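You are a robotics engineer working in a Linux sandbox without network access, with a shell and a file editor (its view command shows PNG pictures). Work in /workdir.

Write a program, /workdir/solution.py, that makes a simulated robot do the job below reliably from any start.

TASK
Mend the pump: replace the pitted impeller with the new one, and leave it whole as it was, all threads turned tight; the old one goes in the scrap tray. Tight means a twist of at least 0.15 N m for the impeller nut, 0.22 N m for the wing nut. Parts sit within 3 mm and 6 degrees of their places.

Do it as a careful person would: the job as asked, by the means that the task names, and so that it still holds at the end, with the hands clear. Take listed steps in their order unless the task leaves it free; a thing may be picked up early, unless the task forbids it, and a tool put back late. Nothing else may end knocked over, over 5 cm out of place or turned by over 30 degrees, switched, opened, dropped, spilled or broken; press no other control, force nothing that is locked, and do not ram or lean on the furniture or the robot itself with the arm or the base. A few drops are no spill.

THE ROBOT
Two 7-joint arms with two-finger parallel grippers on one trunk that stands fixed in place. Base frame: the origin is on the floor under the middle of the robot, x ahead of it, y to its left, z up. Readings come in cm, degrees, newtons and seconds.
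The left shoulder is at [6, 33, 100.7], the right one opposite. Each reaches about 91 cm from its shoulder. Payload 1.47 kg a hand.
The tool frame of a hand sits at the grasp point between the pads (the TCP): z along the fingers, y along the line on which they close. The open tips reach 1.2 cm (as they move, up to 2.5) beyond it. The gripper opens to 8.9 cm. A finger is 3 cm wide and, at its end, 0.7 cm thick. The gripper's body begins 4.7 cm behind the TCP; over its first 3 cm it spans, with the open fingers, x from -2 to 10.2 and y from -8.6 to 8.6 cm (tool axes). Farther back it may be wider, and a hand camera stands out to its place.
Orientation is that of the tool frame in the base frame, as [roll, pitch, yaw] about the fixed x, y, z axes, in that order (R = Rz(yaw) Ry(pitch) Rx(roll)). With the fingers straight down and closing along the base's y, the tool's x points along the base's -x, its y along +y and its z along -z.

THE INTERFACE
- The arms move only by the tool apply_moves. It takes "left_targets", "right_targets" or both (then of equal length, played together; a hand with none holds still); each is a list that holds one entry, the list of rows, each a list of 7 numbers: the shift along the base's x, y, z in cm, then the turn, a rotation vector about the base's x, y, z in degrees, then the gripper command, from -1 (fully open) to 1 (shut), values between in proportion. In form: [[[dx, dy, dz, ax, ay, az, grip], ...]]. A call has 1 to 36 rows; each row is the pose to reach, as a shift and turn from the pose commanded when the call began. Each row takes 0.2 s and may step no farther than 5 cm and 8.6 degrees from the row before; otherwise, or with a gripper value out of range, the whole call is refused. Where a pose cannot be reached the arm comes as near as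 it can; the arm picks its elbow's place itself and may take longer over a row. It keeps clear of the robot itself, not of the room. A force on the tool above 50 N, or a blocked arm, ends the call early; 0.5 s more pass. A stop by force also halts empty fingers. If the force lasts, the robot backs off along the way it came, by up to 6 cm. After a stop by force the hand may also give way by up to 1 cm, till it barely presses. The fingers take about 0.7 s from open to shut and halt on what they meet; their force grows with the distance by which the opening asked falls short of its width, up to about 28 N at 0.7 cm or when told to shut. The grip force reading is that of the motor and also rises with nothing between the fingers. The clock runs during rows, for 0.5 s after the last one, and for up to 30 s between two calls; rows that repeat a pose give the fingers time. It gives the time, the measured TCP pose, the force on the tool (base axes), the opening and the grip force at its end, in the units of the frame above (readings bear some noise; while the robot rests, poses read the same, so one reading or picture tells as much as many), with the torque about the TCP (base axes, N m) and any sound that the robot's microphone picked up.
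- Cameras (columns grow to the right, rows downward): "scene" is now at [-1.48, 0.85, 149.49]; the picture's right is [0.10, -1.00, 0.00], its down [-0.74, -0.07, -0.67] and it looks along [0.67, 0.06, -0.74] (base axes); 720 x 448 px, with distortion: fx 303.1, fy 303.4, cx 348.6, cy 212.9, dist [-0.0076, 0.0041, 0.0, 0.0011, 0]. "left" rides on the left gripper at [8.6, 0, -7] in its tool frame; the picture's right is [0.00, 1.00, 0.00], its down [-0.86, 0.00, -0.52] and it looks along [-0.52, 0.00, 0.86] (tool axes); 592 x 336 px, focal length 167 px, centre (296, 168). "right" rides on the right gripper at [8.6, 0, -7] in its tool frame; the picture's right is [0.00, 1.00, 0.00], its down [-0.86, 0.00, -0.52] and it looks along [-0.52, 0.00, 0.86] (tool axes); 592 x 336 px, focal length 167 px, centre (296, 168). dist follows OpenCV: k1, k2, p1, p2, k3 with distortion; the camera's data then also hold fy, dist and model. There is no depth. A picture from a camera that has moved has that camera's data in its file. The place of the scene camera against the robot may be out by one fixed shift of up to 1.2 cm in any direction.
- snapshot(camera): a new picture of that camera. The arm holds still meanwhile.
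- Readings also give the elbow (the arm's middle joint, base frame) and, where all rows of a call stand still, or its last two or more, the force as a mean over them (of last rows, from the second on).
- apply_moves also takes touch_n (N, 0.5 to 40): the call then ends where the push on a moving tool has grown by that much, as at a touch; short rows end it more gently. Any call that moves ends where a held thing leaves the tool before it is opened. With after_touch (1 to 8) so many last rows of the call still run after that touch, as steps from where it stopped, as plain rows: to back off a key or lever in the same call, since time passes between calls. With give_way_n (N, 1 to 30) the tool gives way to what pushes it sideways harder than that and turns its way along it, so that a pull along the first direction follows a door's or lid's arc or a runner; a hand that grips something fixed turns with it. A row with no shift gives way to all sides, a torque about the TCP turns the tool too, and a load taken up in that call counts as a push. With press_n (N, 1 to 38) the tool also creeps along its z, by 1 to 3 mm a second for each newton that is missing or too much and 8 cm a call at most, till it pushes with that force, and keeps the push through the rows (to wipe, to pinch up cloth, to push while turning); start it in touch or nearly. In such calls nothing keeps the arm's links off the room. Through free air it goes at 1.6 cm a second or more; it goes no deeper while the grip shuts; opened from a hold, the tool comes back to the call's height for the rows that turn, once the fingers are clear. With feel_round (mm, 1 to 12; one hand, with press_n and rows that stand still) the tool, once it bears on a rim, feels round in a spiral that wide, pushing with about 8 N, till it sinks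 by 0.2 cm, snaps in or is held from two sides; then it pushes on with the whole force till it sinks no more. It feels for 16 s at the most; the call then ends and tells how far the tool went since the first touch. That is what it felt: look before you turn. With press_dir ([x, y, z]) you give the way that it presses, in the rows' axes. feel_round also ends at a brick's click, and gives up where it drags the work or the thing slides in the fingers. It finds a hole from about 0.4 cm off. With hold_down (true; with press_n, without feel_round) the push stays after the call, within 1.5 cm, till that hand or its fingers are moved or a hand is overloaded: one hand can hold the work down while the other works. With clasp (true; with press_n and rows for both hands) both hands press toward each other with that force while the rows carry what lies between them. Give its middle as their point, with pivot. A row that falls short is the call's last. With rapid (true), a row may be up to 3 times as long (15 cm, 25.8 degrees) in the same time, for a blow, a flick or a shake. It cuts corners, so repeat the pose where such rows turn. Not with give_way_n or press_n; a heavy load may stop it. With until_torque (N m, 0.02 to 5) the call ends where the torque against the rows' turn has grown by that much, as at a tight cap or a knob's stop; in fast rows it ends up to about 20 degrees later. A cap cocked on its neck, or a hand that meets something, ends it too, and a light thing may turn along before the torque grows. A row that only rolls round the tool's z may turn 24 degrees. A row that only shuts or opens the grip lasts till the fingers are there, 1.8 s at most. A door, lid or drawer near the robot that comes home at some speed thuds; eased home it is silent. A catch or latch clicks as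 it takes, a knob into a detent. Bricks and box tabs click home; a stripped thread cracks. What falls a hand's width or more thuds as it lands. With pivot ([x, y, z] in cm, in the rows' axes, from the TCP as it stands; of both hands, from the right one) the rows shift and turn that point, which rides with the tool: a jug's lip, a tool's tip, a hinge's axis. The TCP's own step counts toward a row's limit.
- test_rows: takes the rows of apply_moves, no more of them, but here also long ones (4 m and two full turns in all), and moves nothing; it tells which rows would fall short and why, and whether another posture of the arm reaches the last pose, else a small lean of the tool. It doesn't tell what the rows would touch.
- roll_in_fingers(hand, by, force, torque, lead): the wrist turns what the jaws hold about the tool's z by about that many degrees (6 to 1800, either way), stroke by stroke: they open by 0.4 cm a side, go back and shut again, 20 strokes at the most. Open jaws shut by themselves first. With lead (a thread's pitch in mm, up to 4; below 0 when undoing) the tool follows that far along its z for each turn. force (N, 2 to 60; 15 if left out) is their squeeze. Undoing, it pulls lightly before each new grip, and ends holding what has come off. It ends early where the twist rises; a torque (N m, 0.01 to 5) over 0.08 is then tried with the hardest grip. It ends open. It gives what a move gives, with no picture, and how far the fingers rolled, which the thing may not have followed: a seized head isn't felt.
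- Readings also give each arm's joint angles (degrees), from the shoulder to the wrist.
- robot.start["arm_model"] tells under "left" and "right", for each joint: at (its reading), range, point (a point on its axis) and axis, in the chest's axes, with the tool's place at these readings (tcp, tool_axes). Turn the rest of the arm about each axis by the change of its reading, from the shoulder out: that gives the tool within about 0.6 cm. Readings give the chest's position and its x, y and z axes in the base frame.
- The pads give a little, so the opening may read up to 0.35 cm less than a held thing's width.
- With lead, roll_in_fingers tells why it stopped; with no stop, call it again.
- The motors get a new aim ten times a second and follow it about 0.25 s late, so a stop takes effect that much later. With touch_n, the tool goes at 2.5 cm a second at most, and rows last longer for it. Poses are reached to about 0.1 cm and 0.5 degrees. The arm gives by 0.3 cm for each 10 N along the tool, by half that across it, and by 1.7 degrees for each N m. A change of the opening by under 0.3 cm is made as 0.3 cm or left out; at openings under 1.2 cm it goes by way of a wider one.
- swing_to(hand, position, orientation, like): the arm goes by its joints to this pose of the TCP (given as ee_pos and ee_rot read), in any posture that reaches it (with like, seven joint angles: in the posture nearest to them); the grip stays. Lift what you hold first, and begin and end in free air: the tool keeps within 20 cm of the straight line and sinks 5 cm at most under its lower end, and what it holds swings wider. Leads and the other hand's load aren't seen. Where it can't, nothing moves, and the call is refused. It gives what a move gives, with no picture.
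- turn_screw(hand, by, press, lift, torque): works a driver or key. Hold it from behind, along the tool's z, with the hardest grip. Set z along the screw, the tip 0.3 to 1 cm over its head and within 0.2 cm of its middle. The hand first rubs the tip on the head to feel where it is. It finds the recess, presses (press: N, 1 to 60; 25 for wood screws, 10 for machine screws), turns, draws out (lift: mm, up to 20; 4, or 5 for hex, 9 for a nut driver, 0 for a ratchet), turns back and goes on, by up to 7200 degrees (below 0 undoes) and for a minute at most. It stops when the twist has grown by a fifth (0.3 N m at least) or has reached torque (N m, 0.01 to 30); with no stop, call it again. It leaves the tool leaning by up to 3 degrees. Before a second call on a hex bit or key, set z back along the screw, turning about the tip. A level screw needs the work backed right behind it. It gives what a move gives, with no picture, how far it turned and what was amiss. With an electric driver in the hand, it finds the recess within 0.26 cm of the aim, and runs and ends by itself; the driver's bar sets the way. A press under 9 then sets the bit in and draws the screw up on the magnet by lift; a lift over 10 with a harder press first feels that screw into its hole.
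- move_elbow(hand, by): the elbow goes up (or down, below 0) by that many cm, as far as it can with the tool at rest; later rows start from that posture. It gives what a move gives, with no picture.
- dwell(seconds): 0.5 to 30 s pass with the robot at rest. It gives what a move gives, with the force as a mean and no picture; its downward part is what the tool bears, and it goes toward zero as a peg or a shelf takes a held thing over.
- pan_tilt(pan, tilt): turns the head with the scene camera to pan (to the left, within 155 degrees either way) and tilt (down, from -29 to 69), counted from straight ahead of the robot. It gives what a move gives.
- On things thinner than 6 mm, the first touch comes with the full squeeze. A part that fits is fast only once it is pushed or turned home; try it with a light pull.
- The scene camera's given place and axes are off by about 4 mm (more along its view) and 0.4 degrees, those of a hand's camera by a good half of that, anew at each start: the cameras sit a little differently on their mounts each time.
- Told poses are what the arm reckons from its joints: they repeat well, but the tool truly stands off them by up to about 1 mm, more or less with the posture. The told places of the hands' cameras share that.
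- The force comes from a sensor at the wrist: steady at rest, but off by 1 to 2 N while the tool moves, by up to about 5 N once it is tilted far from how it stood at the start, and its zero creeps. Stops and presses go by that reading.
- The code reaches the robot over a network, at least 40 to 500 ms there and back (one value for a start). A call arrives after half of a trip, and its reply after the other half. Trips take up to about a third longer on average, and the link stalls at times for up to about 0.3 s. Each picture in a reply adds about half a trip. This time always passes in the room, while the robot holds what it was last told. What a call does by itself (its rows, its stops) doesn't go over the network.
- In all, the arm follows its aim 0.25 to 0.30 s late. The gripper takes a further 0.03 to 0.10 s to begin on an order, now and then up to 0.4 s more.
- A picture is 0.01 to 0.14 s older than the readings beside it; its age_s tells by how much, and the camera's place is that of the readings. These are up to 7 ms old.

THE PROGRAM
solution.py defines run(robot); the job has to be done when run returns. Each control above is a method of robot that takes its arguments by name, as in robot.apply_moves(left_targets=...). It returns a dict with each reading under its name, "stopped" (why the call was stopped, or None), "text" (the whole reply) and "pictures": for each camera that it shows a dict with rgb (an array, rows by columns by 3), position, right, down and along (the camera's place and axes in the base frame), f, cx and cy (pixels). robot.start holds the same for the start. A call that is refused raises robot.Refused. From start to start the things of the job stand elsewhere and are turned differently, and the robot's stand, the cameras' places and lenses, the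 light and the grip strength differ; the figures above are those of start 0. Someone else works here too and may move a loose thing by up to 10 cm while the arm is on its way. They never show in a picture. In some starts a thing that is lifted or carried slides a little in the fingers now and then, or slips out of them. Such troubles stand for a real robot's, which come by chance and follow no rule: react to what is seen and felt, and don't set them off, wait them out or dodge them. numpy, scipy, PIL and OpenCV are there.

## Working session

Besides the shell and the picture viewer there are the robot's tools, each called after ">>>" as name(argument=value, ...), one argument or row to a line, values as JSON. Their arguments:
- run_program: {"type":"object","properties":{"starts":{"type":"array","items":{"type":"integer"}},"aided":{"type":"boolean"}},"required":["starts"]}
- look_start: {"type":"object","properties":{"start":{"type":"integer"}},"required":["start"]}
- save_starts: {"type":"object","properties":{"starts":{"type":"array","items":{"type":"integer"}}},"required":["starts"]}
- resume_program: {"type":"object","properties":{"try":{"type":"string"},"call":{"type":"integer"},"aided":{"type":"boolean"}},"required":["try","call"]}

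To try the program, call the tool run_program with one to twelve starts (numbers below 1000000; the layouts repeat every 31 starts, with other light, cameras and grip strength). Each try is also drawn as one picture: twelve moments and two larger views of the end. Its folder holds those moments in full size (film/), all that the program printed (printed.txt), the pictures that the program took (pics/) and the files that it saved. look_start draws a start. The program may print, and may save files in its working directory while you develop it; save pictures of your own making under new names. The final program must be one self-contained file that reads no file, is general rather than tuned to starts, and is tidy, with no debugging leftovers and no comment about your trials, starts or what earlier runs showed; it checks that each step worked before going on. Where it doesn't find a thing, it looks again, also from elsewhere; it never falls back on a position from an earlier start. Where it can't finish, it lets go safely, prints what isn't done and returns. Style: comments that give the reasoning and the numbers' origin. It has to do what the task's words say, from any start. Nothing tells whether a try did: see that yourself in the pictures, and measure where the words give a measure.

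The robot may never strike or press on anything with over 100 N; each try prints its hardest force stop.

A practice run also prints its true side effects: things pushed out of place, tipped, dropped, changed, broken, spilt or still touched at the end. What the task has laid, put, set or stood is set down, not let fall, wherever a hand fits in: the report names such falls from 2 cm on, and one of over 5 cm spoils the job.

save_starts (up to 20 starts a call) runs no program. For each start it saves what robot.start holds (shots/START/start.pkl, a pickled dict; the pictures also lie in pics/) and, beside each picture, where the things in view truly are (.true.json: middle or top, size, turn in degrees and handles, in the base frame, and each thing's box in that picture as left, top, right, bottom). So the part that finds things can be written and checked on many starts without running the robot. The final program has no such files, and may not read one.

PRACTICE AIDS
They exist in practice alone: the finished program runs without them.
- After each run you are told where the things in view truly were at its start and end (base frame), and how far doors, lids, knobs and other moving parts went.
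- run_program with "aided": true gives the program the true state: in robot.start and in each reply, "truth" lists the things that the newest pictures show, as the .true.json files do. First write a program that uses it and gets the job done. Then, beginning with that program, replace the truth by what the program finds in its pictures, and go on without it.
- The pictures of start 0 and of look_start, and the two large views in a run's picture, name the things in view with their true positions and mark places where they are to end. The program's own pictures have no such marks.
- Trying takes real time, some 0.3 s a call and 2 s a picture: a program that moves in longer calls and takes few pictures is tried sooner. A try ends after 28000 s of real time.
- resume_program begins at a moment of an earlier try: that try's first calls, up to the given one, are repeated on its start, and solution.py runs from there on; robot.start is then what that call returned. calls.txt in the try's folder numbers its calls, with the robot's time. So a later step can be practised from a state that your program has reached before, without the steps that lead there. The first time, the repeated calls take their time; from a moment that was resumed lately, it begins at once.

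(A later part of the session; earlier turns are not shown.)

>>> run_program(
  starts=[0,1,4],
  aided=true,
)

```text
start 0: the program ran to its end; ended at 505 s after 220 calls; force stops 0; side effects: none; picture: runs/014_start0/film.png
truly, at the start (base frame, cm): new impeller middle [58.0, -19.8, 75.3], turned -58.0 degrees; pump cover middle [68.0, 5.0, 83.2], turned -90.0 degrees; wing nut middle [68.0, 11.8, 83.4], turned -90.0 degrees; wing nut middle [68.0, -1.8, 83.4], turned -90.0 degrees; scrap tray top [64.1, 23.8, 74.4], turned -69.0 degrees; scrap tray middle [64.1, 23.8, 75.5], turned -69.0 degrees
truly, at the end (base frame, cm): new impeller middle [58.0, -19.8, 75.3], turned -58.0 degrees; pump cover middle [68.0, 5.1, 83.2], turned -90.0 degrees; impeller nut middle [68.0, 5.0, 83.2], turned -90.0 degrees; wing nut middle [55.1, 13.0, 75.1], turned 172.0 degrees; wing nut middle [64.5, -9.4, 75.1], turned -99.0 degrees; scrap tray top [64.1, 23.8, 74.4], turned -69.0 degrees; scrap tray middle [64.1, 23.8, 75.5], turned -69.0 degrees
-> [67.84  5.08 81.37 90.1 ] q 0.94 
  #207 481 take_off>lift_off>grasp_on_pump>travel l n1 [ 0.01 -0.02  0.   -0.06]  -> [67.94, 5.14, 89.57] [179.8, 0.2, -0.3] F[-0.3, -0.3, 0.3] Tz -0.01 w 8.87 g 0.1 q7 45.4  
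  #208 482 take_off>lift_off>grasp_on_pump l n1 [0. 0. 0. 0.]  -> [67.98, 5.1, 89.57] [179.9, 0.2, -0.2] F[-0.1, -0.2, 0.2] Tz -0.01 w 5.47 g 0.1 q7 45.3  
  #209 VIEW 39 take_off>lift_off>grasp_on_pump>resight
      match v39 COVER near [67.84  5.08 81.37 90.1 ] r0.5 -> 0.88 [67.84  5.08 81.37 90.1 ]
      fit v39 COVER from [67.84  5.08 81.37 90.1 ] -> [67.84  5.09 81.36 90.01] q 0.92 
  #210 484 take_off>lift_off>grasp_on_pump l n1 [-0.04  0.01 -0.6  -0.09]  -> [67.91, 5.18, 88.94] [179.9, 0.2, -0.2] F[-0.3, -0.6, 0.6] Tz 0.0 w 5.47 g 0.1 q7 45.8  
  #211 487 take_off>lift_off>grasp_on_pump l n8 [ 0.   0.  -3.5  0. ] {'touch_n': 6} -> [67.9, 5.15, 85.48] [-180.0, 0.3, -0.2] F[-0.2, -0.3, 0.3] Tz 0.01 w 5.47 g 0.0 q7 47.0  
  #212 489 take_off>lift_off>grasp_on_pump l n1 [0. 0. 0. 0.]  -> [67.86, 5.09, 85.5] [179.8, 0.1, -0.3] F[-0.2, -1.7, 2.2] Tz 0.02 w 4.22 g 27.2 q7 47.1  
  #213 491 take_off>lift_off l n5 [0.   0.   2.25 0.  ] {'touch_n': 20} -> [67.9, 5.11, 87.63] [179.8, 0.2, -0.3] F[-0.3, -0.4, -2.6] Tz -0.01 w 4.22 g 28.1 q7 46.3  
  #214 492 take_off>lift_off>rise l n1 [ 0.    0.    1.85 -0.  ]  -> [67.83, 5.14, 89.48] [179.9, 0.2, -0.3] F[-0.3, -0.2, -3.3] Tz 0.0 w 4.22 g 27.6 q7 45.6  
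  #215 VIEW 40 take_off>park>overview
Trouble in the step 'take off the cover': there is no room to set it down.
  #216 VIEW 41 let_go>park>overview
  #217 498 let_go l n36 [ 0.  0. -9.  0.] {'touch_n': 5} -> [67.9, 5.07, 85.51] [179.8, 0.2, -0.3] F[0.1, -1.3, -1.7] Tz 0.05 w 4.22 g 27.7 q7 47.0 stopped in row 18 (left hand): the force on the tool changed by as much as was asked; the  
  #218 499 let_go l n1 [0. 0. 0. 0.]  -> [67.91, 5.07, 85.53] [179.8, 0.2, -0.3] F[-0.2, -0.4, 0.4] Tz -0.01 w 5.51 g 0.1 q7 47.0  
  #219 500 let_go>rise l n2 [ 0.    0.    4.06 -0.  ]  -> [67.93, 5.1, 89.61] [179.7, 0.2, -0.3] F[0.2, -0.7, -0.3] Tz 0.0 w 5.51 g 0.1 q7 45.4  
  #220 505 rest l n18 [-27.9   32.94  13.13  32.66]  -> [40.02, 38.1, 102.71] [180.0, 0.0, 32.3] F[-0.1, -0.4, 0.4] Tz 0.0 w 5.51 g 0.0 q7 68.3  
Not done: take off the cover; see how the impeller sits on its shaft; take off the impeller nut; put the pitted impeller in the scrap tray; fit the new impeller; tighten the impeller nut; fit the cover; tighten a wing nut; tighten a wing nut.
END t 504.6

start 1: the program ran to its end; ended at 71 s after 40 calls; force stops 0; side effects: none; picture: runs/014_start1/film.png
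truly, at the start (base frame, cm): new impeller middle [72.8, -17.4, 75.3], turned 173.0 degrees; pump cover middle [68.0, 10.0, 83.2], turned -90.0 degrees; wing nut middle [68.0, 16.8, 83.4], turned -90.0 degrees; wing nut middle [68.0, 3.2, 83.4], turned -90.0 degrees; scrap tray top [63.6, 30.2, 74.4], turned -115.0 degrees
truly, at the end (base frame, cm): new impeller middle [72.8, -17.4, 75.3], turned 173.0 degrees; pump cover middle [68.0, 10.0, 83.2], turned -90.0 degrees; impeller nut middle [68.0, 10.0, 83.2], turned -90.0 degrees; wing nut middle [68.0, 16.8, 83.4], turned -90.0 degrees; wing nut middle [68.0, 3.2, 83.5], turned 94.0 degrees; pitted impeller middle [68.0, 10.0, 81.1], turned -90.0 degrees; scrap tray top [63.6, 30.2, 74.4], turned -115.0 degrees; leaflet middle [94.6, -2.5, 87.3], turned -92.0 degrees; scrap tray middle [63.6, 30.2, 75.5], turned -115.0 degrees
2  82.34 255.01] r0.4 -> 0.70 [ 68.04   2.99  82.34 277.51]
      fit v8 WING_NUT from [ 68.04   2.99  82.34 277.51] -> [ 68.07   3.09  82.3  275.06] q 0.78 
  #33 66 take_off>lift_off>grasp_on_pump>travel>rise l n1 [0.   0.   0.71 0.  ]  -> [67.83, 3.67, 89.06] [179.5, 0.8, 94.2] F[-0.5, -0.1, 0.1] Tz 0.0 w 8.88 g 0.0 q7 143.4   OUT:, approached as far as the arm can: row 1 (row 1: joint 1 at its end (1 is at the shoulder); short by 0.5 cm and 0.0 degrees)
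right_ee_pos: [39.98, -38.02, 102.
  #34 69 take_off>lift_off>grasp_on_pump>travel l n18 [  0.07  -0.26   0.25 -89.57]  -> [67.89, 3.76, 89.05] [179.9, 0.9, 78.3] F[-0.5, -0.1, 0.5] Tz -0.01 w 8.88 g 0.0 q7 126.8   OUT:, approached as far as the arm can: row 6 (row 6: joint 1 at its end (1 is at the shoulder); short by 0.1 cm and 7.0 degrees)
right_ee_pos: [39.97, -38.02, 102.
Trouble in the step 'take off a wing nut': row 1 steps farther than a row can; nothing moved.
Trouble in the step 'take off a wing nut': -1.0022547914317927 is not a number from -1 to 1.
Trouble in the step 'take off a wing nut': -1.0022547914317927 is not a number from -1 to 1.
Trouble in the step 'take off a wing nut': -1.0022547914317927 is not a number from -1 to 1.
Trouble in the step 'take off a wing nut': -1.0022547914317927 is not a number from -1 to 1.
CRASH Traceback (most recent call last):
  File "solution.py", line 1313, in run
    Job(_Robot(robot)).run()
    ~~~~~~~~~~~~~~~~~~~~~~^^
  File "solution.py", line 706, in run
    self.let_go()
    ~~~~~~~~~~~^^
  File "solution.py", line 734, in let_go
    hand.open(max(3.4, part.opening if part else hand.opening + 1.2 * (hand.grip == 1)))
    ~~~~~~~~~^^^^^^^^^^^^^^^^^^^^^^^^^^^^^^^^^^^^^^^^^^^^^^^^^^^^^^^^^^^^^^^^^^^^^^^^^^^
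  File "solution.py", line 634, in open
    self.play([[0, 0, 0, 0, 0, 0, grip_for(opening)]])
    ~~~~~~~~~^^^^^^^^^^^^^^^^^^^^^^^^^^^^^^^^^^^^^^^^^
  File "solution.py", line 571, in play
    self.reading = self.robot.apply_moves(**{f"{self.side}_targets": [rows.tolist()]}, **stops)
                   ~~~~~~~~~~~~~~~~~~~~~~^^^^^^^^^^^^^^^^^^^^^^^^^^^^^^^^^^^^^^^^^^^^^^^^^^^^^^
  File "solution.py", line 1287, in apply_moves
    r = s.r.apply_moves(**k); _S["calls"] += 1; _S["t"] = r["t"]
           ~~~~~~~~~~~~^^
Refused: -1.0022547914317927 is not a number from -1 to 1

END t 68.6

start 4: the program ran to its end; ended at 486 s after 217 calls; force stops 0; side effects: none; picture: runs/014_start4/film.png
truly, at the start (base frame, cm): new impeller middle [58.2, -27.9, 75.3], turned -1.0 degrees; pump cover middle [68.0, 0.0, 83.2], turned -90.0 degrees; impeller nut middle [68.0, 0.0, 83.2], turned -90.0 degrees; wing nut middle [68.0, 6.8, 83.4], turned -90.0 degrees; wing nut middle [68.0, -6.8, 83.4], turned -90.0 degrees; scrap tray top [67.8, 21.9, 74.4], turned -73.0 degrees; scrap tray middle [67.8, 21.9, 75.5], turned -73.0 degrees
truly, at the end (base frame, cm): new impeller middle [58.2, -27.9, 75.3], turned -1.0 degrees; pump cover middle [68.0, 0.0, 83.2], turned -90.0 degrees; impeller nut middle [68.0, 0.0, 83.2], turned -90.0 degrees; wing nut middle [54.9, 8.5, 75.1], turned 106.0 degrees; wing nut middle [62.6, -14.0, 75.1], turned -114.0 degrees; scrap tray top [67.8, 21.9, 74.4], turned -73.0 degrees; scrap tray middle [67.8, 21.9, 75.5], turned -73.0 degrees
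f>lift_off>grasp_on_pump>travel l n1 [ 0.02 -0.11 -0.   -0.02]  -> [67.99, -0.03, 89.54] [179.7, -0.1, 0.2] F[0.3, -0.5, 0.4] Tz 0.01 w 8.88 g 0.1 q7 21.2  
  #205 465 take_off>lift_off>grasp_on_pump l n1 [0. 0. 0. 0.]  -> [67.99, -0.04, 89.54] [179.7, -0.1, 0.2] F[0.4, -0.5, 0.1] Tz 0.01 w 5.48 g 0.0 q7 21.1  
  #206 VIEW 39 take_off>lift_off>grasp_on_pump>resight
      match v39 COVER near [68.08  0.07 81.41 90.12] r0.5 -> 0.85 [68.08  0.07 81.41 90.12]
      fit v39 COVER from [68.08  0.07 81.41 90.12] -> [68.09  0.07 81.41 90.18] q 0.96 
  #207 466 take_off>lift_off>grasp_on_pump l n1 [ 0.    0.03 -0.61  0.05]  -> [68.0, -0.04, 88.95] [179.7, 0.0, 0.2] F[0.5, -0.3, 0.3] Tz 0.0 w 5.48 g 0.1 q7 20.9  
  #208 469 take_off>lift_off>grasp_on_pump l n8 [ 0.   0.  -3.5  0. ] {'touch_n': 6} -> [67.99, -0.08, 85.41] [179.7, 0.0, 0.2] F[0.6, 0.0, 0.1] Tz 0.02 w 5.48 g 0.1 q7 20.2  
  #209 471 take_off>lift_off>grasp_on_pump l n1 [0. 0. 0. 0.]  -> [68.0, -0.03, 85.46] [179.7, 0.0, 0.2] F[1.3, -0.6, 0.1] Tz 0.01 w 4.22 g 27.9 q7 20.2  
  #210 473 take_off>lift_off l n6 [0.   0.   2.25 0.  ] {'touch_n': 20} -> [67.98, 0.0, 87.71] [179.7, 0.0, 0.2] F[0.3, -0.2, -2.9] Tz 0.0 w 4.22 g 27.8 q7 20.7  
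  #211 474 take_off>lift_off>rise l n1 [ 0.    0.    1.85 -0.  ]  -> [67.98, 0.02, 89.49] [179.7, 0.0, 0.3] F[0.9, -0.2, -3.0] Tz 0.01 w 4.22 g 27.5 q7 21.3  
  #212 VIEW 40 take_off>park>overview
Trouble in the step 'take off the cover': there is no room to set it down.
  #213 VIEW 41 let_go>park>overview
  #214 479 let_go l n36 [ 0.  0. -9.  0.] {'touch_n': 5} -> [67.98, -0.07, 87.04] [179.7, 0.0, 0.2] F[0.0, 0.1, -2.8] Tz -0.03 w 4.22 g 28.4 q7 20.8 stopped in row 13 (left hand): the force on the tool changed by as much as was asked; the  
            T pump cover [68.1, -0.1] foot 83.0 yaw -90.0 tilt 0
  #215 480 let_go l n1 [0. 0. 0. 0.]  -> [68.01, -0.09, 87.12] [179.7, 0.0, 0.2] F[0.4, -0.1, 0.1] Tz 0.01 w 5.51 g 0.1 q7 20.9  
  #216 481 let_go>rise l n1 [ 0.    0.    2.52 -0.  ]  -> [68.01, -0.08, 89.66] [179.7, -0.1, 0.2] F[0.0, -0.2, 0.4] Tz 0.02 w 5.51 g 0.1 q7 21.6  
  #217 486 rest l n19 [-28.06  37.96  13.15  36.34]  -> [39.92, 37.94, 102.79] [179.7, 0.0, 36.5] F[0.5, -0.8, 0.5] Tz 0.0 w 5.51 g 0.0 q7 47.7  
Not done: take off the cover; see how the impeller sits on its shaft; take off the impeller nut; put the pitted impeller in the scrap tray; fit the new impeller; tighten the impeller nut; fit the cover; tighten a wing nut; tighten a wing nut.
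END t 486.0
```

```bash
cd /workdir; cut -c1-250 runs/014_start1/printed.txt | head -90; echo; cut -c1-250 runs/014_start0/printed.txt | head -110
```

```text
            T new impeller [72.8, -17.4] foot 74.0 yaw 173.0 tilt 0
            T pump cover [68.0, 10.0] foot 81.4 yaw -90.0 tilt 0
            T wing nut [68.0, 16.8] foot 82.3 yaw -90.0 tilt 0
            T wing nut [68.0, 3.2] foot 82.3 yaw -90.0 tilt 0
  #1 2 survey>overviews>rest l n8 [ 2.02 11.55 -9.25 38.37]  -> [39.98, 38.02, 102.68] [-179.9, 0.1, -141.7] F[-0.4, -0.1, 0.9] Tz 0.0 w 8.88 g 0.0 q7 -112.6  
            T scrap tray [63.6, 30.2] foot 74.0 yaw -115.0 tilt 0
  #2 6 survey>overviews>rest r n11 [  2.86 -25.39  -7.65 -41.58]  -> [39.98, -38.02, 102.7] [-180.0, -0.2, 138.4] F[0.1, -0.1, -0.1] Tz 0.0 w 8.88 g 0.2 q7 -128.9  
  #3 VIEW 1 survey>overviews>overview
  #4 10 survey>measure_pump>travel l n16 [ 27.77 -27.57  -4.7  -18.43]  -> [67.75, 10.48, 97.97] [-179.9, -0.2, -160.0] F[-0.6, -0.1, 0.0] Tz 0.0 w 8.88 g 0.1 q7 -121.7  
            T impeller nut [68.0, 10.0] foot 82.4 yaw -90.0 tilt 0
  #5 VIEW 2 survey>measure_pump
      match v2 COVER near [67.76 10.42 75.4  90.  ] r8 -> 0.49 [72.27 10.16 75.4  90.  ]
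      match v2 COVER near [67.76 10.42 78.4  90.  ] r8 -> 0.51 [67.76 10.16 78.4  90.  ]
      match v2 COVER near [67.76 10.42 81.4  90.  ] r8 -> 0.71 [68.02  9.63 81.4  90.  ]
      match v2 COVER near [67.76 10.42 84.4  90.  ] r8 -> 0.71 [67.23  9.36 84.4  90.  ]
      match v2 COVER near [67.76 10.42 87.4  90.  ] r8 -> 0.56 [65.37  9.1  87.4  67.5 ]
      fit v2 COVER from [68.02  9.63 81.4  90.  ] -> [67.8   9.68 81.78 90.23] q 0.90 
  #6 13 survey>measure_pump>look_round>travel l n3 [-0.01 -0.74 -7.58  4.41]  -> [67.71, 9.67, 90.42] [-180.0, -0.2, -155.9] F[-0.2, 0.4, 0.1] Tz 0.0 w 8.88 g 0.1 q7 -114.4  
  #7 VIEW 3 survey>measure_pump>look_round
  #8 18 survey>measure_pump>look_round>travel l n18 [ 0.03  0.05 -0.05 90.  ]  -> [67.75, 9.78, 90.43] [179.9, -0.1, -65.7] F[-0.4, 0.4, 0.0] Tz 0.0 w 8.88 g 0.0 q7 -27.7  
  #9 VIEW 4 survey>measure_pump>look_round
  #10 23 survey>measure_pump>look_round>travel l n18 [ 0.02 -0.03 -0.04 90.  ]  -> [67.75, 9.66, 90.35] [179.9, 0.0, 24.5] F[-0.6, -0.1, 0.2] Tz 0.0 w 8.88 g 0.2 q7 62.9  
  #11 VIEW 5 survey>measure_pump>look_round
  #12 28 survey>measure_pump>look_round>travel l n18 [-0.02  0.05  0.05 90.  ]  -> [67.76, 9.7, 90.36] [179.9, 0.0, 114.4] F[-0.7, 0.2, 0.5] Tz 0.0 w 8.88 g 0.0 q7 151.3  
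  #13 VIEW 6 survey>measure_pump>look_round
      fit v3 COVER from [67.8   9.68 81.78 90.23] -> [68.04  9.92 81.77 90.02] q 0.87 [ 0.06  0.29  0.18 -0.03  0.1   0.05]
  #14 31 survey>measure_pump l n1 [0. 0. 0. 0.]  -> [67.77, 9.71, 90.37] [179.9, 0.0, 114.4] F[-0.6, 0.1, 0.5] Tz 0.0 w 2.96 g 0.1 q7 151.2  
  #15 32 survey>measure_pump l n1 [ 0.21  0.24 -1.05  0.  ]  -> [67.98, 9.97, 89.35] [179.9, 0.0, 114.4] F[-0.1, -0.1, 0.4] Tz 0.0 w 2.96 g 0.0 q7 151.2  
  #16 35 survey>measure_pump l n11 [ 0.   0.  -2.7  0. ] {'touch_n': 3} -> [67.95, 9.95, 87.49] [180.0, 0.0, 114.4] F[-0.6, -0.2, 1.2] Tz -0.01 w 2.96 g 0.1 q7 151.8 stopped in row 10 (left hand): the force on the tool changed by as much as was asked
      fit v3 COVER from [68.04  9.92 81.44 90.02] -> [68.04  9.92 81.44 90.02] q 0.87 [0.06 0.14 0.45 0.02 0.09 0.05]
      match v1 TRAY near [68.04  9.92 74.04  0.  ] r50 -> 0.78 [64.99 30.93 74.04 60.  ]
      match v1 NEW_IMPELLER near [68.04  9.92 74.04  0.  ] r50 -> 0.86 [ 73.66 -17.27  74.04   0.  ]
  #17 36 take_off>lift_off>grasp_on_pump>travel>rise l n1 [0.   0.   2.06 0.  ]  -> [67.92, 10.01, 89.5] [179.9, 0.0, 114.4] F[-0.4, 0.4, -0.1] Tz 0.0 w 2.96 g 0.2 q7 151.4  
  #18 41 take_off>lift_off>grasp_on_pump>travel l n20 [   0.     -3.4     0.   -102.16]  -> [67.97, 6.59, 89.52] [179.8, 0.1, 12.4] F[-0.5, 0.0, 0.1] Tz 0.0 w 2.96 g 0.0 q7 54.8  
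  #19 45 take_off>lift_off>grasp_on_pump>travel l n20 [   0.     -3.4     0.   -102.16]  -> [67.89, 4.18, 89.56] [179.8, -0.4, -63.6] F[-0.6, 0.1, 0.2] Tz 0.0 w 2.96 g 0.0 q7 -15.3   OUT:, approached as far as the arm can: row 14 (row 14: joint 1 at 
right_ee_pos: [39.98, -38.02, 10
  #20 46 take_off>lift_off>grasp_on_pump l n1 [0. 0. 0. 0.]  -> [67.9, 4.19, 89.56] [179.8, -0.4, -63.5] F[-0.9, 0.0, 0.1] Tz 0.0 w 4.56 g 0.0 q7 -15.2  
  #21 VIEW 7 take_off>lift_off>grasp_on_pump>resight
      match v7 WING_NUT near [68.04  3.12 82.34 90.02] r0.5 -> 0.54 [68.1   3.06 82.34 90.02]
      fit v7 WING_NUT from [68.1   3.06 82.34 90.02] -> [68.06  3.06 82.35 90.02] q 0.83 
  #22 49 take_off>lift_off>grasp_on_pump l n6 [  0.07  -1.05  -0.94 -26.38]  -> [67.95, 4.0, 89.2] [180.0, -0.4, -70.7] F[0.0, 0.0, 0.0] Tz -0.01 w 4.56 g 0.1 q7 -22.4   OUT:, approached as far as the arm can: row 3 (row 3: joint 1 at its end (1 is a
right_ee_pos: [39.97, -38.02, 102.
  #23 52 take_off>lift_off>grasp_on_pump l n10 [ 0.    0.   -4.08  0.  ] {'touch_n': 6} -> [67.92, 4.0, 85.13] [180.0, -0.4, -70.7] F[-0.3, -0.2, -0.1] Tz 0.0 w 4.56 g 0.1 q7 -20.7  
  #24 53 take_off>lift_off>grasp_on_pump l n1 [0. 0. 0. 0.]  -> [67.76, 3.89, 85.17] [179.8, -0.3, -70.9] F[-4.0, 0.5, 0.7] Tz -0.07 w 1.57 g 27.8 q7 -20.8  
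  #25 56 take_off>lift_off>unscrew l n8 [  0.     0.     0.56 164.99]  -> [67.97, 3.22, 85.85] [179.6, 0.5, 93.8] F[8.9, -13.4, -2.7] Tz -0.03 w 1.41 g 28.6 q7 142.5  
            T wing nut [68.0, 3.2] foot 82.4 yaw 83.0 tilt 0
  #26 57 take_off>lift_off>unscrew l n5 [0.  0.  1.2 0. ] {'touch_n': 6} -> [67.92, 3.65, 86.3] [179.6, 0.3, 94.3] F[-3.3, 3.5, 4.3] Tz 0.02 w 0.4 g 25.9 q7 142.9 stopped in row 4 (left hand): the force on the tool changed by as much as was asked; th
            T wing nut [68.0, 3.2] foot 82.4 yaw 94.0 tilt 0
Trouble in the step 'take off a wing nut': it slipped out of the fingers.
  #27 59 let_go l n1 [0. 0. 0. 0.]  -> [67.92, 3.65, 86.3] [179.6, 0.3, 94.2] F[-0.4, 0.1, 0.3] Tz 0.0 w 3.39 g 0.1 q7 142.9  
  #28 60 let_go>rise l n2 [ 0.    0.    3.25 -0.  ]  -> [67.91, 3.55, 88.19] [179.6, 0.4, 94.2] F[-1.0, 0.1, 0.1] Tz 0.0 w 3.39 g 0.1 q7 143.3   OUT:, approached as far as the arm can: row 2 (row 2: joint 1 at its end (1 is at the shoulder); short by
right_ee_pos: [39.97, -38.01, 102.
  #29 62 search>travel>rise l n1 [0.   0.   1.36 0.  ]  -> [67.94, 3.7, 88.71] [179.5, 0.8, 94.2] F[-0.2, -0.2, -0.1] Tz -0.02 w 3.39 g 0.1 q7 143.3   OUT:, approached as far as the arm can: row 1 (row 1: joint 1 at its end (1 is at the shoulder); sh
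right_ee_pos: [39.97, -38.02, 102.
  #30 63 search>travel l n1 [-0.03 -0.15  0.84 -0.12]  -> [67.92, 3.7, 88.85] [179.5, 0.8, 94.2] F[-0.3, -0.3, 0.3] Tz -0.01 w 3.39 g 0.1 q7 143.2   OUT:, approached as far as the arm can: row 1 (row 1: joint 1 at its end (1 is at the shoulder); shor
right_ee_pos: [39.97, -38.02, 102.
  #31 65 search l n1 [0. 0. 0. 0.]  -> [67.92, 3.7, 88.85] [179.5, 0.8, 94.2] F[-0.3, -0.3, 0.3] Tz -0.01 w 8.88 g 0.1 q7 143.2  
            T pitted impeller [68.0, 10.0] foot 79.8 yaw -90.0 tilt 0
  #32 VIEW 8 search
      match v8 WING_NUT near [ 68.04   3.12  82.34 255.01] r0.4 -> 0.70 [ 68.04   2.99  82.34 277.51]
      fit v8 WING_NUT from [ 68.04   2.99  82.34 277.51] -> [ 68.07   3.09  82.3  275.06] q 0.78 
  #33 66 take_off>lift_off>grasp_on_pump>travel>rise l n1 [0.   0.   0.71 0.  ]  -> [67.83, 3.67, 89.06] [179.5, 0.8, 94.2] F[-0.5, -0.1, 0.1] Tz 0.0 w 8.88 g 0.0 q7 143.4   OUT:, approached as far as the arm can: row 1 (row 1: joint 1 at its end (1 
right_ee_pos: [39.98, -38.02, 102.
  #34 69 take_off>lift_off>grasp_on_pump>travel l n18 [  0.07  -0.26   0.25 -89.57]  -> [67.89, 3.76, 89.05] [179.9, 0.9, 78.3] F[-0.5, -0.1, 0.5] Tz -0.01 w 8.88 g 0.0 q7 126.8   OUT:, approached as far as the arm can: row 6 (row 6: joint 1 at its e
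right_ee_pos: [39.97, -38.02, 102.
Trouble in the step 'take off a wing nut': row 1 steps farther than a row can; nothing moved.
Trouble in the step 'take off a wing nut': -1.0022547914317927 is not a number from -1 to 1.
Trouble in the step 'take off a wing nut': -1.0022547914317927 is not a number from -1 to 1.
Trouble in the step 'take off a wing nut': -1.0022547914317927 is not a number from -1 to 1.
Trouble in the step 'take off a wing nut': -1.0022547914317927 is not a number from -1 to 1.
CRASH Traceback (most recent call last):
  File "solution.py", line 1313, in run
    Job(_Robot(robot)).run()
    ~~~~~~~~~~~~~~~~~~~~~~^^
  File "solution.py", line 706, in run
    self.let_go()
    ~~~~~~~~~~~^^
  File "solution.py", line 734, in let_go
    hand.open(max(3.4, part.opening if part else hand.opening + 1.2 * (hand.grip == 1)))
    ~~~~~~~~~^^^^^^^^^^^^^^^^^^^^^^^^^^^^^^^^^^^^^^^^^^^^^^^^^^^^^^^^^^^^^^^^^^^^^^^^^^^
  File "solution.py", line 634, in open
    self.play([[0, 0, 0, 0, 0, 0, grip_for(opening)]])
    ~~~~~~~~~^^^^^^^^^^^^^^^^^^^^^^^^^^^^^^^^^^^^^^^^^
  File "solution.py", line 571, in play
    self.reading = self.robot.apply_moves(**{f"{self.side}_targets": [rows.tolist()]}, **stops)
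                   ~~~~~~~~~~~~~~~~~~~~~~^^^^^^^^^^^^^^^^^^^^^^^^^^^^^^^^^^^^^^^^^^^^^^^^^^^^^^
  File "solution.py", line 1287, in apply_moves
    r = s.r.apply_moves(**k); _S["calls"] += 1; _S["t"] = r["t"]

            T new impeller [58.0, -19.8] foot 74.0 yaw -58.0 tilt 0
            T pump cover [68.0, 5.0] foot 81.4 yaw -90.0 tilt 0
            T wing nut [68.0, 11.8] foot 82.3 yaw -90.0 tilt 0
            T wing nut [68.0, -1.8] foot 82.3 yaw -90.0 tilt 0
            T scrap tray [64.1, 23.8] foot 74.0 yaw -69.0 tilt 0
  #1 2 survey>overviews>rest l n8 [-0.94 16.5  -2.2  38.37]  -> [40.02, 38.03, 102.7] [180.0, -0.2, -141.5] F[-0.2, 0.3, 0.0] Tz 0.0 w 8.87 g 0.2 q7 -138.6  
  #2 5 survey>overviews>rest r n8 [ -2.22 -19.08  -3.31 -38.37]  -> [39.97, -37.98, 102.71] [179.9, 0.2, 141.8] F[-0.1, 0.1, 0.1] Tz 0.0 w 8.87 g 0.0 q7 -120.1  
  #3 VIEW 1 survey>overviews>overview
  #4 10 survey>measure_pump>travel l n17 [ 27.34 -33.35  -4.7  -23.17]  -> [67.34, 4.65, 98.06] [179.8, -0.1, -164.7] F[-0.2, 0.1, 0.1] Tz 0.0 w 8.87 g 0.0 q7 -142.5  
            T impeller nut [68.0, 5.0] foot 82.4 yaw -90.0 tilt 0
  #5 VIEW 2 survey>measure_pump
      match v2 COVER near [67.34  4.66 75.4  90.  ] r8 -> 0.48 [72.39  5.73 75.4  90.  ]
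      match v2 COVER near [67.34  4.66 78.4  90.  ] r8 -> 0.50 [67.87  5.46 78.4  90.  ]
      match v2 COVER near [67.34  4.66 81.4  90.  ] r8 -> 0.77 [67.87  5.19 81.4  90.  ]
      match v2 COVER near [67.34  4.66 84.4  90.  ] r8 -> 0.63 [66.01  4.4  84.4  82.5 ]
      match v2 COVER near [67.34  4.66 87.4  90.  ] r8 -> 0.52 [64.15  4.13 87.4  75.  ]
      fit v2 COVER from [67.87  5.19 81.4  90.  ] -> [68.03  5.08 81.35 90.66] q 0.89 
  #6 13 survey>measure_pump>look_round>travel l n4 [ 0.77  0.46 -8.09  5.56]  -> [68.05, 5.12, 89.92] [179.9, -0.1, -159.2] F[0.0, 0.2, 0.1] Tz 0.0 w 8.87 g 0.0 q7 -139.5  
  #7 VIEW 3 survey>measure_pump>look_round
  #8 18 survey>measure_pump>look_round>travel l n18 [ 0.03  0.01 -0.03 90.  ]  -> [68.11, 5.14, 89.87] [179.9, 0.1, -69.3] F[-0.1, 0.0, 0.2] Tz 0.01 w 8.87 g 0.1 q7 -54.2  
  #9 VIEW 4 survey>measure_pump>look_round
  #10 23 survey>measure_pump>look_round>travel l n18 [-0.02 -0.02  0.06 90.  ]  -> [68.1, 5.17, 89.98] [-180.0, -0.1, 20.6] F[-0.2, 0.1, 0.0] Tz 0.0 w 8.87 g 0.1 q7 31.5  
  #11 VIEW 5 survey>measure_pump>look_round
  #12 28 survey>measure_pump>look_round>travel l n18 [-0.03 -0.04 -0.04 90.  ]  -> [68.1, 5.06, 89.93] [179.8, -0.1, 110.6] F[-0.2, -0.2, 0.0] Tz 0.01 w 8.87 g 0.1 q7 118.3  
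  #13 VIEW 6 survey>measure_pump>look_round
      fit v3 COVER from [68.03  5.08 81.35 90.66] -> [67.9   5.07 81.29 90.27] q 0.85 [-0.03 -0.14 -0.09  0.1   0.02  0.02]
  #14 30 survey>measure_pump l n1 [0. 0. 0. 0.]  -> [68.1, 5.07, 89.93] [179.8, -0.1, 110.6] F[-0.1, -0.3, 0.1] Tz 0.01 w 2.96 g 0.0 q7 118.3  
  #15 32 survey>measure_pump l n1 [-0.15  0.02 -1.07 -0.  ]  -> [67.88, 5.07, 88.85] [179.8, -0.1, 110.6] F[-0.1, 0.2, 0.4] Tz 0.01 w 2.96 g 0.1 q7 117.7  
  #16 34 survey>measure_pump l n11 [ 0.   0.  -2.7  0. ] {'touch_n': 3} -> [67.99, 5.08, 87.51] [179.8, -0.1, 110.6] F[-0.6, 0.0, 0.4] Tz 0.0 w 2.99 g 0.6 q7 117.5 stopped in row 8 (left hand): the force on the tool changed by as much as was asked; t
      fit v3 COVER from [67.9   5.07 81.47 90.27] -> [67.9   5.07 81.47 90.27] q 0.85 [-0.03 -0.05 -0.24  0.08  0.02  0.02]
  #17 35 vey>measure_pump>look_round>travel>rest>rise l n1 [ 0.    0.    2.06 -0.  ]  -> [67.91, 5.07, 89.53] [179.8, -0.1, 110.6] F[0.1, 0.1, 0.2] Tz 0.0 w 2.96 g 0.1 q7 118.2  
  #18 40 survey>measure_pump>look_round>travel>rest l n18 [-27.9   32.94  13.13  32.66]  -> [40.04, 38.08, 102.71] [180.0, 0.2, 143.2] F[-0.1, 0.4, 0.3] Tz 0.0 w 2.96 g 0.1 q7 109.3  
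  #19 45 survey>measure_pump>look_round>travel r n21 [ 26.    41.9  -12.63  24.96]  -> [65.99, 3.94, 90.09] [179.9, 0.3, 166.8] F[0.1, -0.2, 0.4] Tz 0.0 w 8.87 g 0.1 q7 -144.9  
  #20 VIEW 7 survey>measure_pump>look_round
  #21 50 survey>measure_pump>look_round>travel r n18 [  0.01  -0.08  -0.   -90.  ]  -> [65.99, 3.83, 90.09] [179.9, 0.3, 76.8] F[0.3, 0.0, 0.3] Tz 0.0 w 8.87 g 0.0 q7 -55.4  
  #22 VIEW 8 survey>measure_pump>look_round
  #23 55 survey>measure_pump>look_round>travel r n18 [ -0.     0.04   0.01 -90.  ]  -> [65.98, 3.96, 90.13] [-180.0, 0.1, -13.3] F[0.4, 0.0, 0.0] Tz 0.0 w 8.87 g 0.1 q7 33.4  
  #24 VIEW 9 survey>measure_pump>look_round
  #25 60 survey>measure_pump>look_round>travel r n18 [  0.04  -0.04  -0.01 -90.  ]  -> [66.06, 3.86, 90.06] [179.9, 0.3, -103.3] F[0.2, -0.2, 0.1] Tz 0.0 w 8.87 g 0.0 q7 121.4  
  #26 VIEW 10 survey>measure_pump>look_round
      fit v7 COVER from [67.9   5.07 81.47 90.27] -> [67.92  4.98 81.46 90.02] q 0.85 [-0.03  0.14 -0.27  0.04 -0.01 -0.01]
      match v1 TRAY near [67.9   5.07 74.07  0.  ] r50 -> 0.85 [ 64.85  23.38  74.07 -67.5 ]
      match v1 NEW_IMPELLER near [67.9   5.07 74.07  0.  ] r50 -> 0.87 [ 58.52 -19.93  74.07   0.  ]
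  #27 63 take_off>lift_off>grasp_on_pump>travel r n3 [ 1.9  -5.73 -0.5  13.68]  -> [67.89, -1.83, 89.59] [179.8, 0.4, -89.7] F[-0.1, 0.0, 0.3] Tz 0.0 w 8.87 g 0.1 q7 99.4  
  #28 64 take_off>lift_off>grasp_on_pump r n1 [0. 0. 0. 0.]  -> [67.92, -1.86, 89.62] [179.9, 0.4, -89.6] F[0.0, 0.1, 0.1] Tz 0.0 w 4.59 g 0.0 q7 99.4  
  #29 VIEW 11 take_off>lift_off>grasp_on_pump>resight
      match v11 WING_NUT near [67.93 -1.73 82.37 90.27] r0.5 -> 0.37 [67.99 -1.91 82.37 90.27]
      fit v11 WING_NUT from [67.99 -1.91 82.37 90.27] -> [67.95 -1.81 82.37 89.84] q 0.50 
  #30 66 take_off>lift_off>grasp_on_pump r n1 [ 0.01  0.02 -1.01 -0.43]  -> [67.95, -1.89, 88.59] [179.9, 0.4, -90.1] F[0.2, 0.1, 0.4] Tz -0.01 w 4.59 g 0.2 q7 99.3  
  #31 69 take_off>lift_off>grasp_on_pump r n8 [ 0.   0.  -3.5  0. ] {'touch_n': 6} -> [67.92, -1.81, 85.08] [179.9, 0.4, -90.1] F[0.1, 0.0, 0.4] Tz 0.0 w 4.59 g 0.1 q7 97.5  
  #32 70 take_off>lift_off>grasp_on_pump r n1 [0. 0. 0. 0.]  -> [67.96, -1.82, 85.11] [-180.0, 0.4, -90.1] F[0.9, 0.0, 0.3] Tz -0.01 w 1.56 g 28.3 q7 97.4  
  #33 73 take_off>lift_off>unscrew r n8 [  0.     0.     0.56 180.  ]  -> [67.94, -1.92, 85.19] [179.9, 0.3, 90.0] F[0.7, -1.1, -8.9] Tz 0.0 w 1.56 g 28.0 q7 -77.0  
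            T wing nut [68.0, -1.8] foot 82.4 yaw 88.0 tilt 0
  #34 78 take_off>lift_off>unscrew>regrip r n11 [   0.     0.    -0.5 -180. ]  -> [67.96, -1.81, 85.12] [179.8, 0.0, -90.1] F[-0.7, 0.1, 0.5] Tz 0.0 w 1.56 g 27.8 q7 98.2  
  #35 81 take_off>lift_off>unscrew r n8 [  0.     0.     0.56 180.  ]  -> [67.91, -1.94, 85.29] [180.0, 0.5, 89.9] F[0.4, -1.1, -8.5] Tz 0.02 w 1.56 g 28.2 q7 -76.2  
            T wing nut [68.0, -1.8] foot 82.4 yaw -93.0 tilt 0
  #36 86 take_off>lift_off>unscrew>regrip r n11 [   0.     0.    -0.5 -180. ]  -> [67.94, -1.85, 85.18] [-179.9, 0.1, -89.8] F[-0.1, -0.3, 0.1] Tz -0.05 w 1.56 g 27.8 q7 98.1  
  #37 88 take_off>lift_off>unscrew r n8 [  0.     0.     0.56 180.  ]  -> [67.95, -1.92, 85.34] [-180.0, 0.5, 90.2] F[0.2, -1.3, -7.8] Tz 0.02 w 1.56 g 27.5 q7 -76.0  
            T wing nut [68.0, -1.8] foot 82.5 yaw 84.0 tilt 0
  #38 93 take_off>lift_off>unscrew>regrip r n11 [   0.     0.    -0.5 -180. ]  -> [67.96, -1.87, 85.26] [179.9, 0.0, -90.2] F[-2.0, -1.2, 1.1] Tz 0.01 w 1.56 g 27.7 q7 98.9  
  #39 96 take_off>lift_off>unscrew r n8 [  0.     0.     0.56 180.  ]  -> [67.95, -1.89, 85.46] [-180.0, 0.4, 90.0] F[0.1, -1.0, -7.4] Tz -0.03 w 1.53 g 28.1 q7 -75.4  
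            T wing nut [68.0, -1.8] foot 82.5 yaw -98.0 tilt 0
  #40 101 take_off>lift_off>unscrew>regrip r n11 [   0.     0.    -0.5 -180. ]  -> [67.96, -1.87, 85.33] [179.9, 0.1, -90.0] F[0.3, -0.3, 0.2] Tz -0.03 w 1.56 g 28.1 q7 98.6  
  #41 104 take_off>lift_off>unscrew r n8 [  0.     0.     0.56 180.  ]  -> [67.95, -1.87, 85.51] [-179.9, 0.1, 90.0] F[0.0, -0.7, -9.2] Tz -0.02 w 1.53 g 27.9 q7 -75.3  
            T wing nut [68.0, -1.8] foot 82.6 yaw 81.0 tilt 0
  #42 109 take_off>lift_off>unscrew>regrip r n11 [   0.     0.    -0.5 -180. ]  -> [67.95, -1.86, 85.36] [180.0, 0.0, -90.1] F[0.8, 0.3, 0.1] Tz -0.01 w 1.56 g 28.0 q7 98.9  
  #43 111 take_off>lift_off>unscrew r n8 [  0.     0.     0.56 180.  ]  -> [67.94, -1.88, 85.5] [-179.9, 0.5, 89.8] F[0.8, -0.9, -8.1] Tz -0.02 w 1.53 g 27.9 q7 -74.9  
            T wing nut [68.0, -1.8] foot 82.7 yaw -100.0 tilt 0
  #44 116 take_off>lift_off>unscrew>regrip r n11 [   0.     0.    -0.5 -180. ]  -> [67.93, -1.8, 85.46] [-180.0, 0.2, -89.9] F[2.2, 1.7, 0.1] Tz -0.01 w 1.56 g 27.6 q7 98.6  
  #45 119 take_off>lift_off>unscrew r n8 [  0.     0.     0.56 180.  ]  -> [67.95, -1.95, 85.54] [-179.8, 0.2, 90.1] F[1.5, -1.2, -9.6] Tz -0.02 w 1.53 g 27.6 q7 -75.5  
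            T wing nut [68.0, -1.8] foot 82.7 yaw 80.0 tilt 0
  #46 124 take_off>lift_off>unscrew>regrip r n11 [   0.     0.    -0.5 -180. ]  -> [67.93, -1.87, 85.48] [179.9, 0.1, -89.8] F[0.3, 0.1, 0.1] Tz -0.03 w 1.56 g 27.8 q7 98.5  
  #47 126 take_off>lift_off>unscrew r n8 [  0.     0.     0.56 180.  ]  -> [67.95, -1.9, 85.69] [-179.8, 0.2, 89.9] F[0.9, -1.3, -8.8] Tz -0.02 w 1.53 g 28.3 q7 -74.9  
            T wing nut [68.0, -1.8] foot 82.8 yaw -101.0 tilt 0
  #48 131 take_off>lift_off>unscrew>regrip r n11 [   0.     0.    -0.5 -180. ]  -> [67.97, -1.76, 85.62] [-179.9, 0.1, -90.2] F[2.0, 2.2, 1.1] Tz -0.02 w 1.53 g 28.1 q7 99.2  
  #49 134 take_off>lift_off>unscrew r n8 [  0.     0.     0.56 180.  ]  -> [67.94, -1.99, 85.7] [179.9, 0.5, 90.1] F[0.5, -1.6, -7.8] Tz -0.01 w 1.53 g 27.8 q7 -74.5  
            T wing nut [68.0, -1.8] foot 82.9 yaw 79.0 tilt 0
  #50 139 take_off>lift_off>unscrew>regrip r n11 [   0.     0.    -0.5 -180. ]  -> [67.95, -1.76, 85.65] [179.9, 0.1, -89.8] F[0.7, 2.5, 0.8] Tz -0.04 w 1.56 g 27.8 q7 99.1  
  #51 142 take_off>lift_off>unscrew r n8 [  0.     0.     0.56 180.  ]  -> [67.95, -1.96, 85.78] [179.9, 0.2, 90.1] F[-0.9, -1.1, -9.3] Tz -0.03 w 1.53 g 27.8 q7 -74.8  
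            T wing nut [68.0, -1.8] foot 82.9 yaw -101.0 tilt 0
  #52 147 take_off>lift_off>unscrew>regrip r n11 [   0.     0.    -0.5 -180. ]  -> [67.96, -1.75, 85.77] [-179.9, 0.3, -89.8] F[1.0, 2.8, 2.0] Tz -0.03 w 1.53 g 28.5 q7 99.1  
  #53 149 take_off>lift_off>unscrew r n8 [  0.     0.     0.56 180.  ]  -> [67.96, -2.01, 85.84] [-179.8, 0.7, 90.3] F[-0.8, -2.1, -5.3] Tz -0.03 w 1.53 g 27.5 q7 -74.2  
            T wing nut [68.0, -1.8] foot 83.0 yaw 79.0 tilt 0
  #54 155 take_off>lift_off>unscrew>regrip r n11 [   0.     0.    -0.5 -180. ]  -> [67.96, -1.88, 85.7] [180.0, 0.0, -90.2] F[0.1, -2.2, 0.0] Tz -0.03 w 1.56 g 28.1 q7 99.6  
  #55 158 take_off>lift_off>unscrew r n8 [  0.     0.     0.56 180.  ]  -> [67.94, -1.88, 85.97] [-179.8, 0.1, 90.2] F[1.7, -1.7, -9.9] Tz -0.04 w 1.53 g 28.4 q7 -74.0  
            T wing nut [68.0, -1.8] foot 83.0 yaw -102.0 tilt 0
  #56 160 take_off>lift_off>unscrew r n5 [0.  0.  1.2 0. ] {'touch_n': 6} -> [67.94, -1.72, 86.97] [179.9, -0.1, 90.2] F[-2.2, -1.4, -0.4] Tz -0.02 w 0.41 g 26.0 q7 -73.7 stopped in row 4 (right hand): the force on the tool changed by as much as was 
            T wing nut [68.0, -1.8] foot 83.0 yaw -90.0 tilt 0
Trouble in the step 'take off a wing nut': it slipped out of the fingers.
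  #57 162 let_go r n1 [0. 0. 0. 0.]  -> [67.92, -1.79, 86.55] [179.8, 0.4, 90.3] F[0.6, 0.4, 0.1] Tz -0.01 w 3.4 g 0.1 q7 -73.6  
  #58 163 let_go>rise r n2 [ 0.    0.    2.61 -0.  ]  -> [67.93, -1.79, 89.21] [179.8, 0.4, 90.3] F[0.7, 0.7, -0.2] Tz 0.0 w 3.4 g 0.0 q7 -72.9  
  #59 164 search>travel r n1 [0. 0. 0. 0.]  -> [67.94, -1.81, 89.18] [179.8, 0.4, 90.2] F[0.3, 0.4, 0.1] Tz 0.0 w 3.4 g 0.1 q7 -72.9  
  #60 166 search r n1 [0. 0. 0. 0.]  -> [67.94, -1.81, 89.18] [179.8, 0.4, 90.2] F[0.4, 0.4, 0.0] Tz 0.0 w 8.87 g 0.1 q7 -72.9  
            T pitted impeller [68.0, 5.0] foot 79.8 yaw -90.0 tilt 0
  #61 VIEW 12 search
      match v12 WING_NUT near [  67.92   -1.82   82.36 2249.84] r0.4 -> 0.82 [  67.92   -2.2    82.36 2249.84]
      fit v12 WING_NUT from [  67.92   -2.2    82.36 2249.84] -> [  67.93   -2.26   82.37 2250.74] q 0.82 
  #62 168 take_off>lift_off>grasp_on_pump>travel>rise r n1 [0.   0.   0.41 0.  ]  -> [67.95, -1.81, 89.61] [179.8, 0.4, 90.2] F[0.5, 0.4, 0.0] Tz -0.01 w 8.87 g 0.0 q7 -72.8  
  #63 172 take_off>lift_off>grasp_on_pump>travel r n18 [ -0.01  -0.04   0.   -89.55]  -> [67.94, -1.89, 89.6] [179.8, 0.0, 0.4] F[0.5, 0.5, 0.1] Tz 0.0 w 8.87 g 0.2 q7 13.7  
  #64 177 take_off>lift_off>grasp_on_pump>travel r n18 [ -0.01  -0.04   0.   -89.55]  -> [67.95, -1.93, 89.57] [-179.9, 0.1, -89.0] F[0.4, 0.5, 0.1] Tz 0.0 w 8.87 g 0.0 q7 100.3  
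  #65 178 take_off>lift_off>grasp_on_pump r n1 [0. 0. 0. 0.]  -> [67.95, -1.93, 89.55] [-179.9, 0.1, -89.0] F[0.4, 0.5, 0.1] Tz 0.0 w 4.59 g 0.0 q7 100.3  
  #66 VIEW 13 take_off>lift_off>grasp_on_pump>resight
      match v13 WING_NUT near [  67.93   -2.26   82.37 2250.74] r0.5 -> 0.56 [  67.93   -1.75   82.37 2250.74]
      fit v13 WING_NUT from [  67.93   -1.75   82.37 2250.74] -> [  67.93   -1.44   82.45 2250.49] q 0.66 
  #67 180 take_off>lift_off>grasp_on_pump r n1 [ 0.01  0.06 -0.93 -0.26]  -> [67.95, -1.86, 88.63] [180.0, 0.1, -89.2] F[0.4, 0.2, -0.3] Tz -0.01 w 4.59 g 0.0 q7 100.3  
  #68 183 take_off>lift_off>grasp_on_pump r n8 [ 0.   0.  -3.5  0. ] {'touch_n': 6} -> [67.93, -1.87, 85.15] [180.0, 0.1, -89.5] F[0.4, 0.3, 0.2] Tz -0.01 w 4.59 g 0.1 q7 99.3  
  #69 184 take_off>lift_off>grasp_on_pump r n1 [0. 0. 0. 0.]  -> [67.93, -1.87, 85.14] [180.0, 0.1, -89.5] F[0.3, 0.2, 0.1] Tz -0.01 w 1.67 g 28.1 q7 99.3  
  #70 187 take_off>lift_off>unscrew r n8 [  0.     0.     0.56 180.  ]  -> [67.91, -1.83, 85.76] [179.9, 0.1, 90.8] F[0.3, -0.2, -0.3] Tz 0.0 w 1.67 g 28.2 q7 -73.9  
            T wing nut [67.9, -1.7] foot 83.7 yaw 90.0 tilt 4
  #71 189 take_off>lift_off>unscrew r n5 [0.  0.  1.2 0. ] {'touch_n': 6} -> [67.93, -1.83, 86.93] [179.9, 0.1, 90.6] F[0.2, 0.6, -0.2] Tz -0.01 w 1.67 g 28.0 q7 -73.4  
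```

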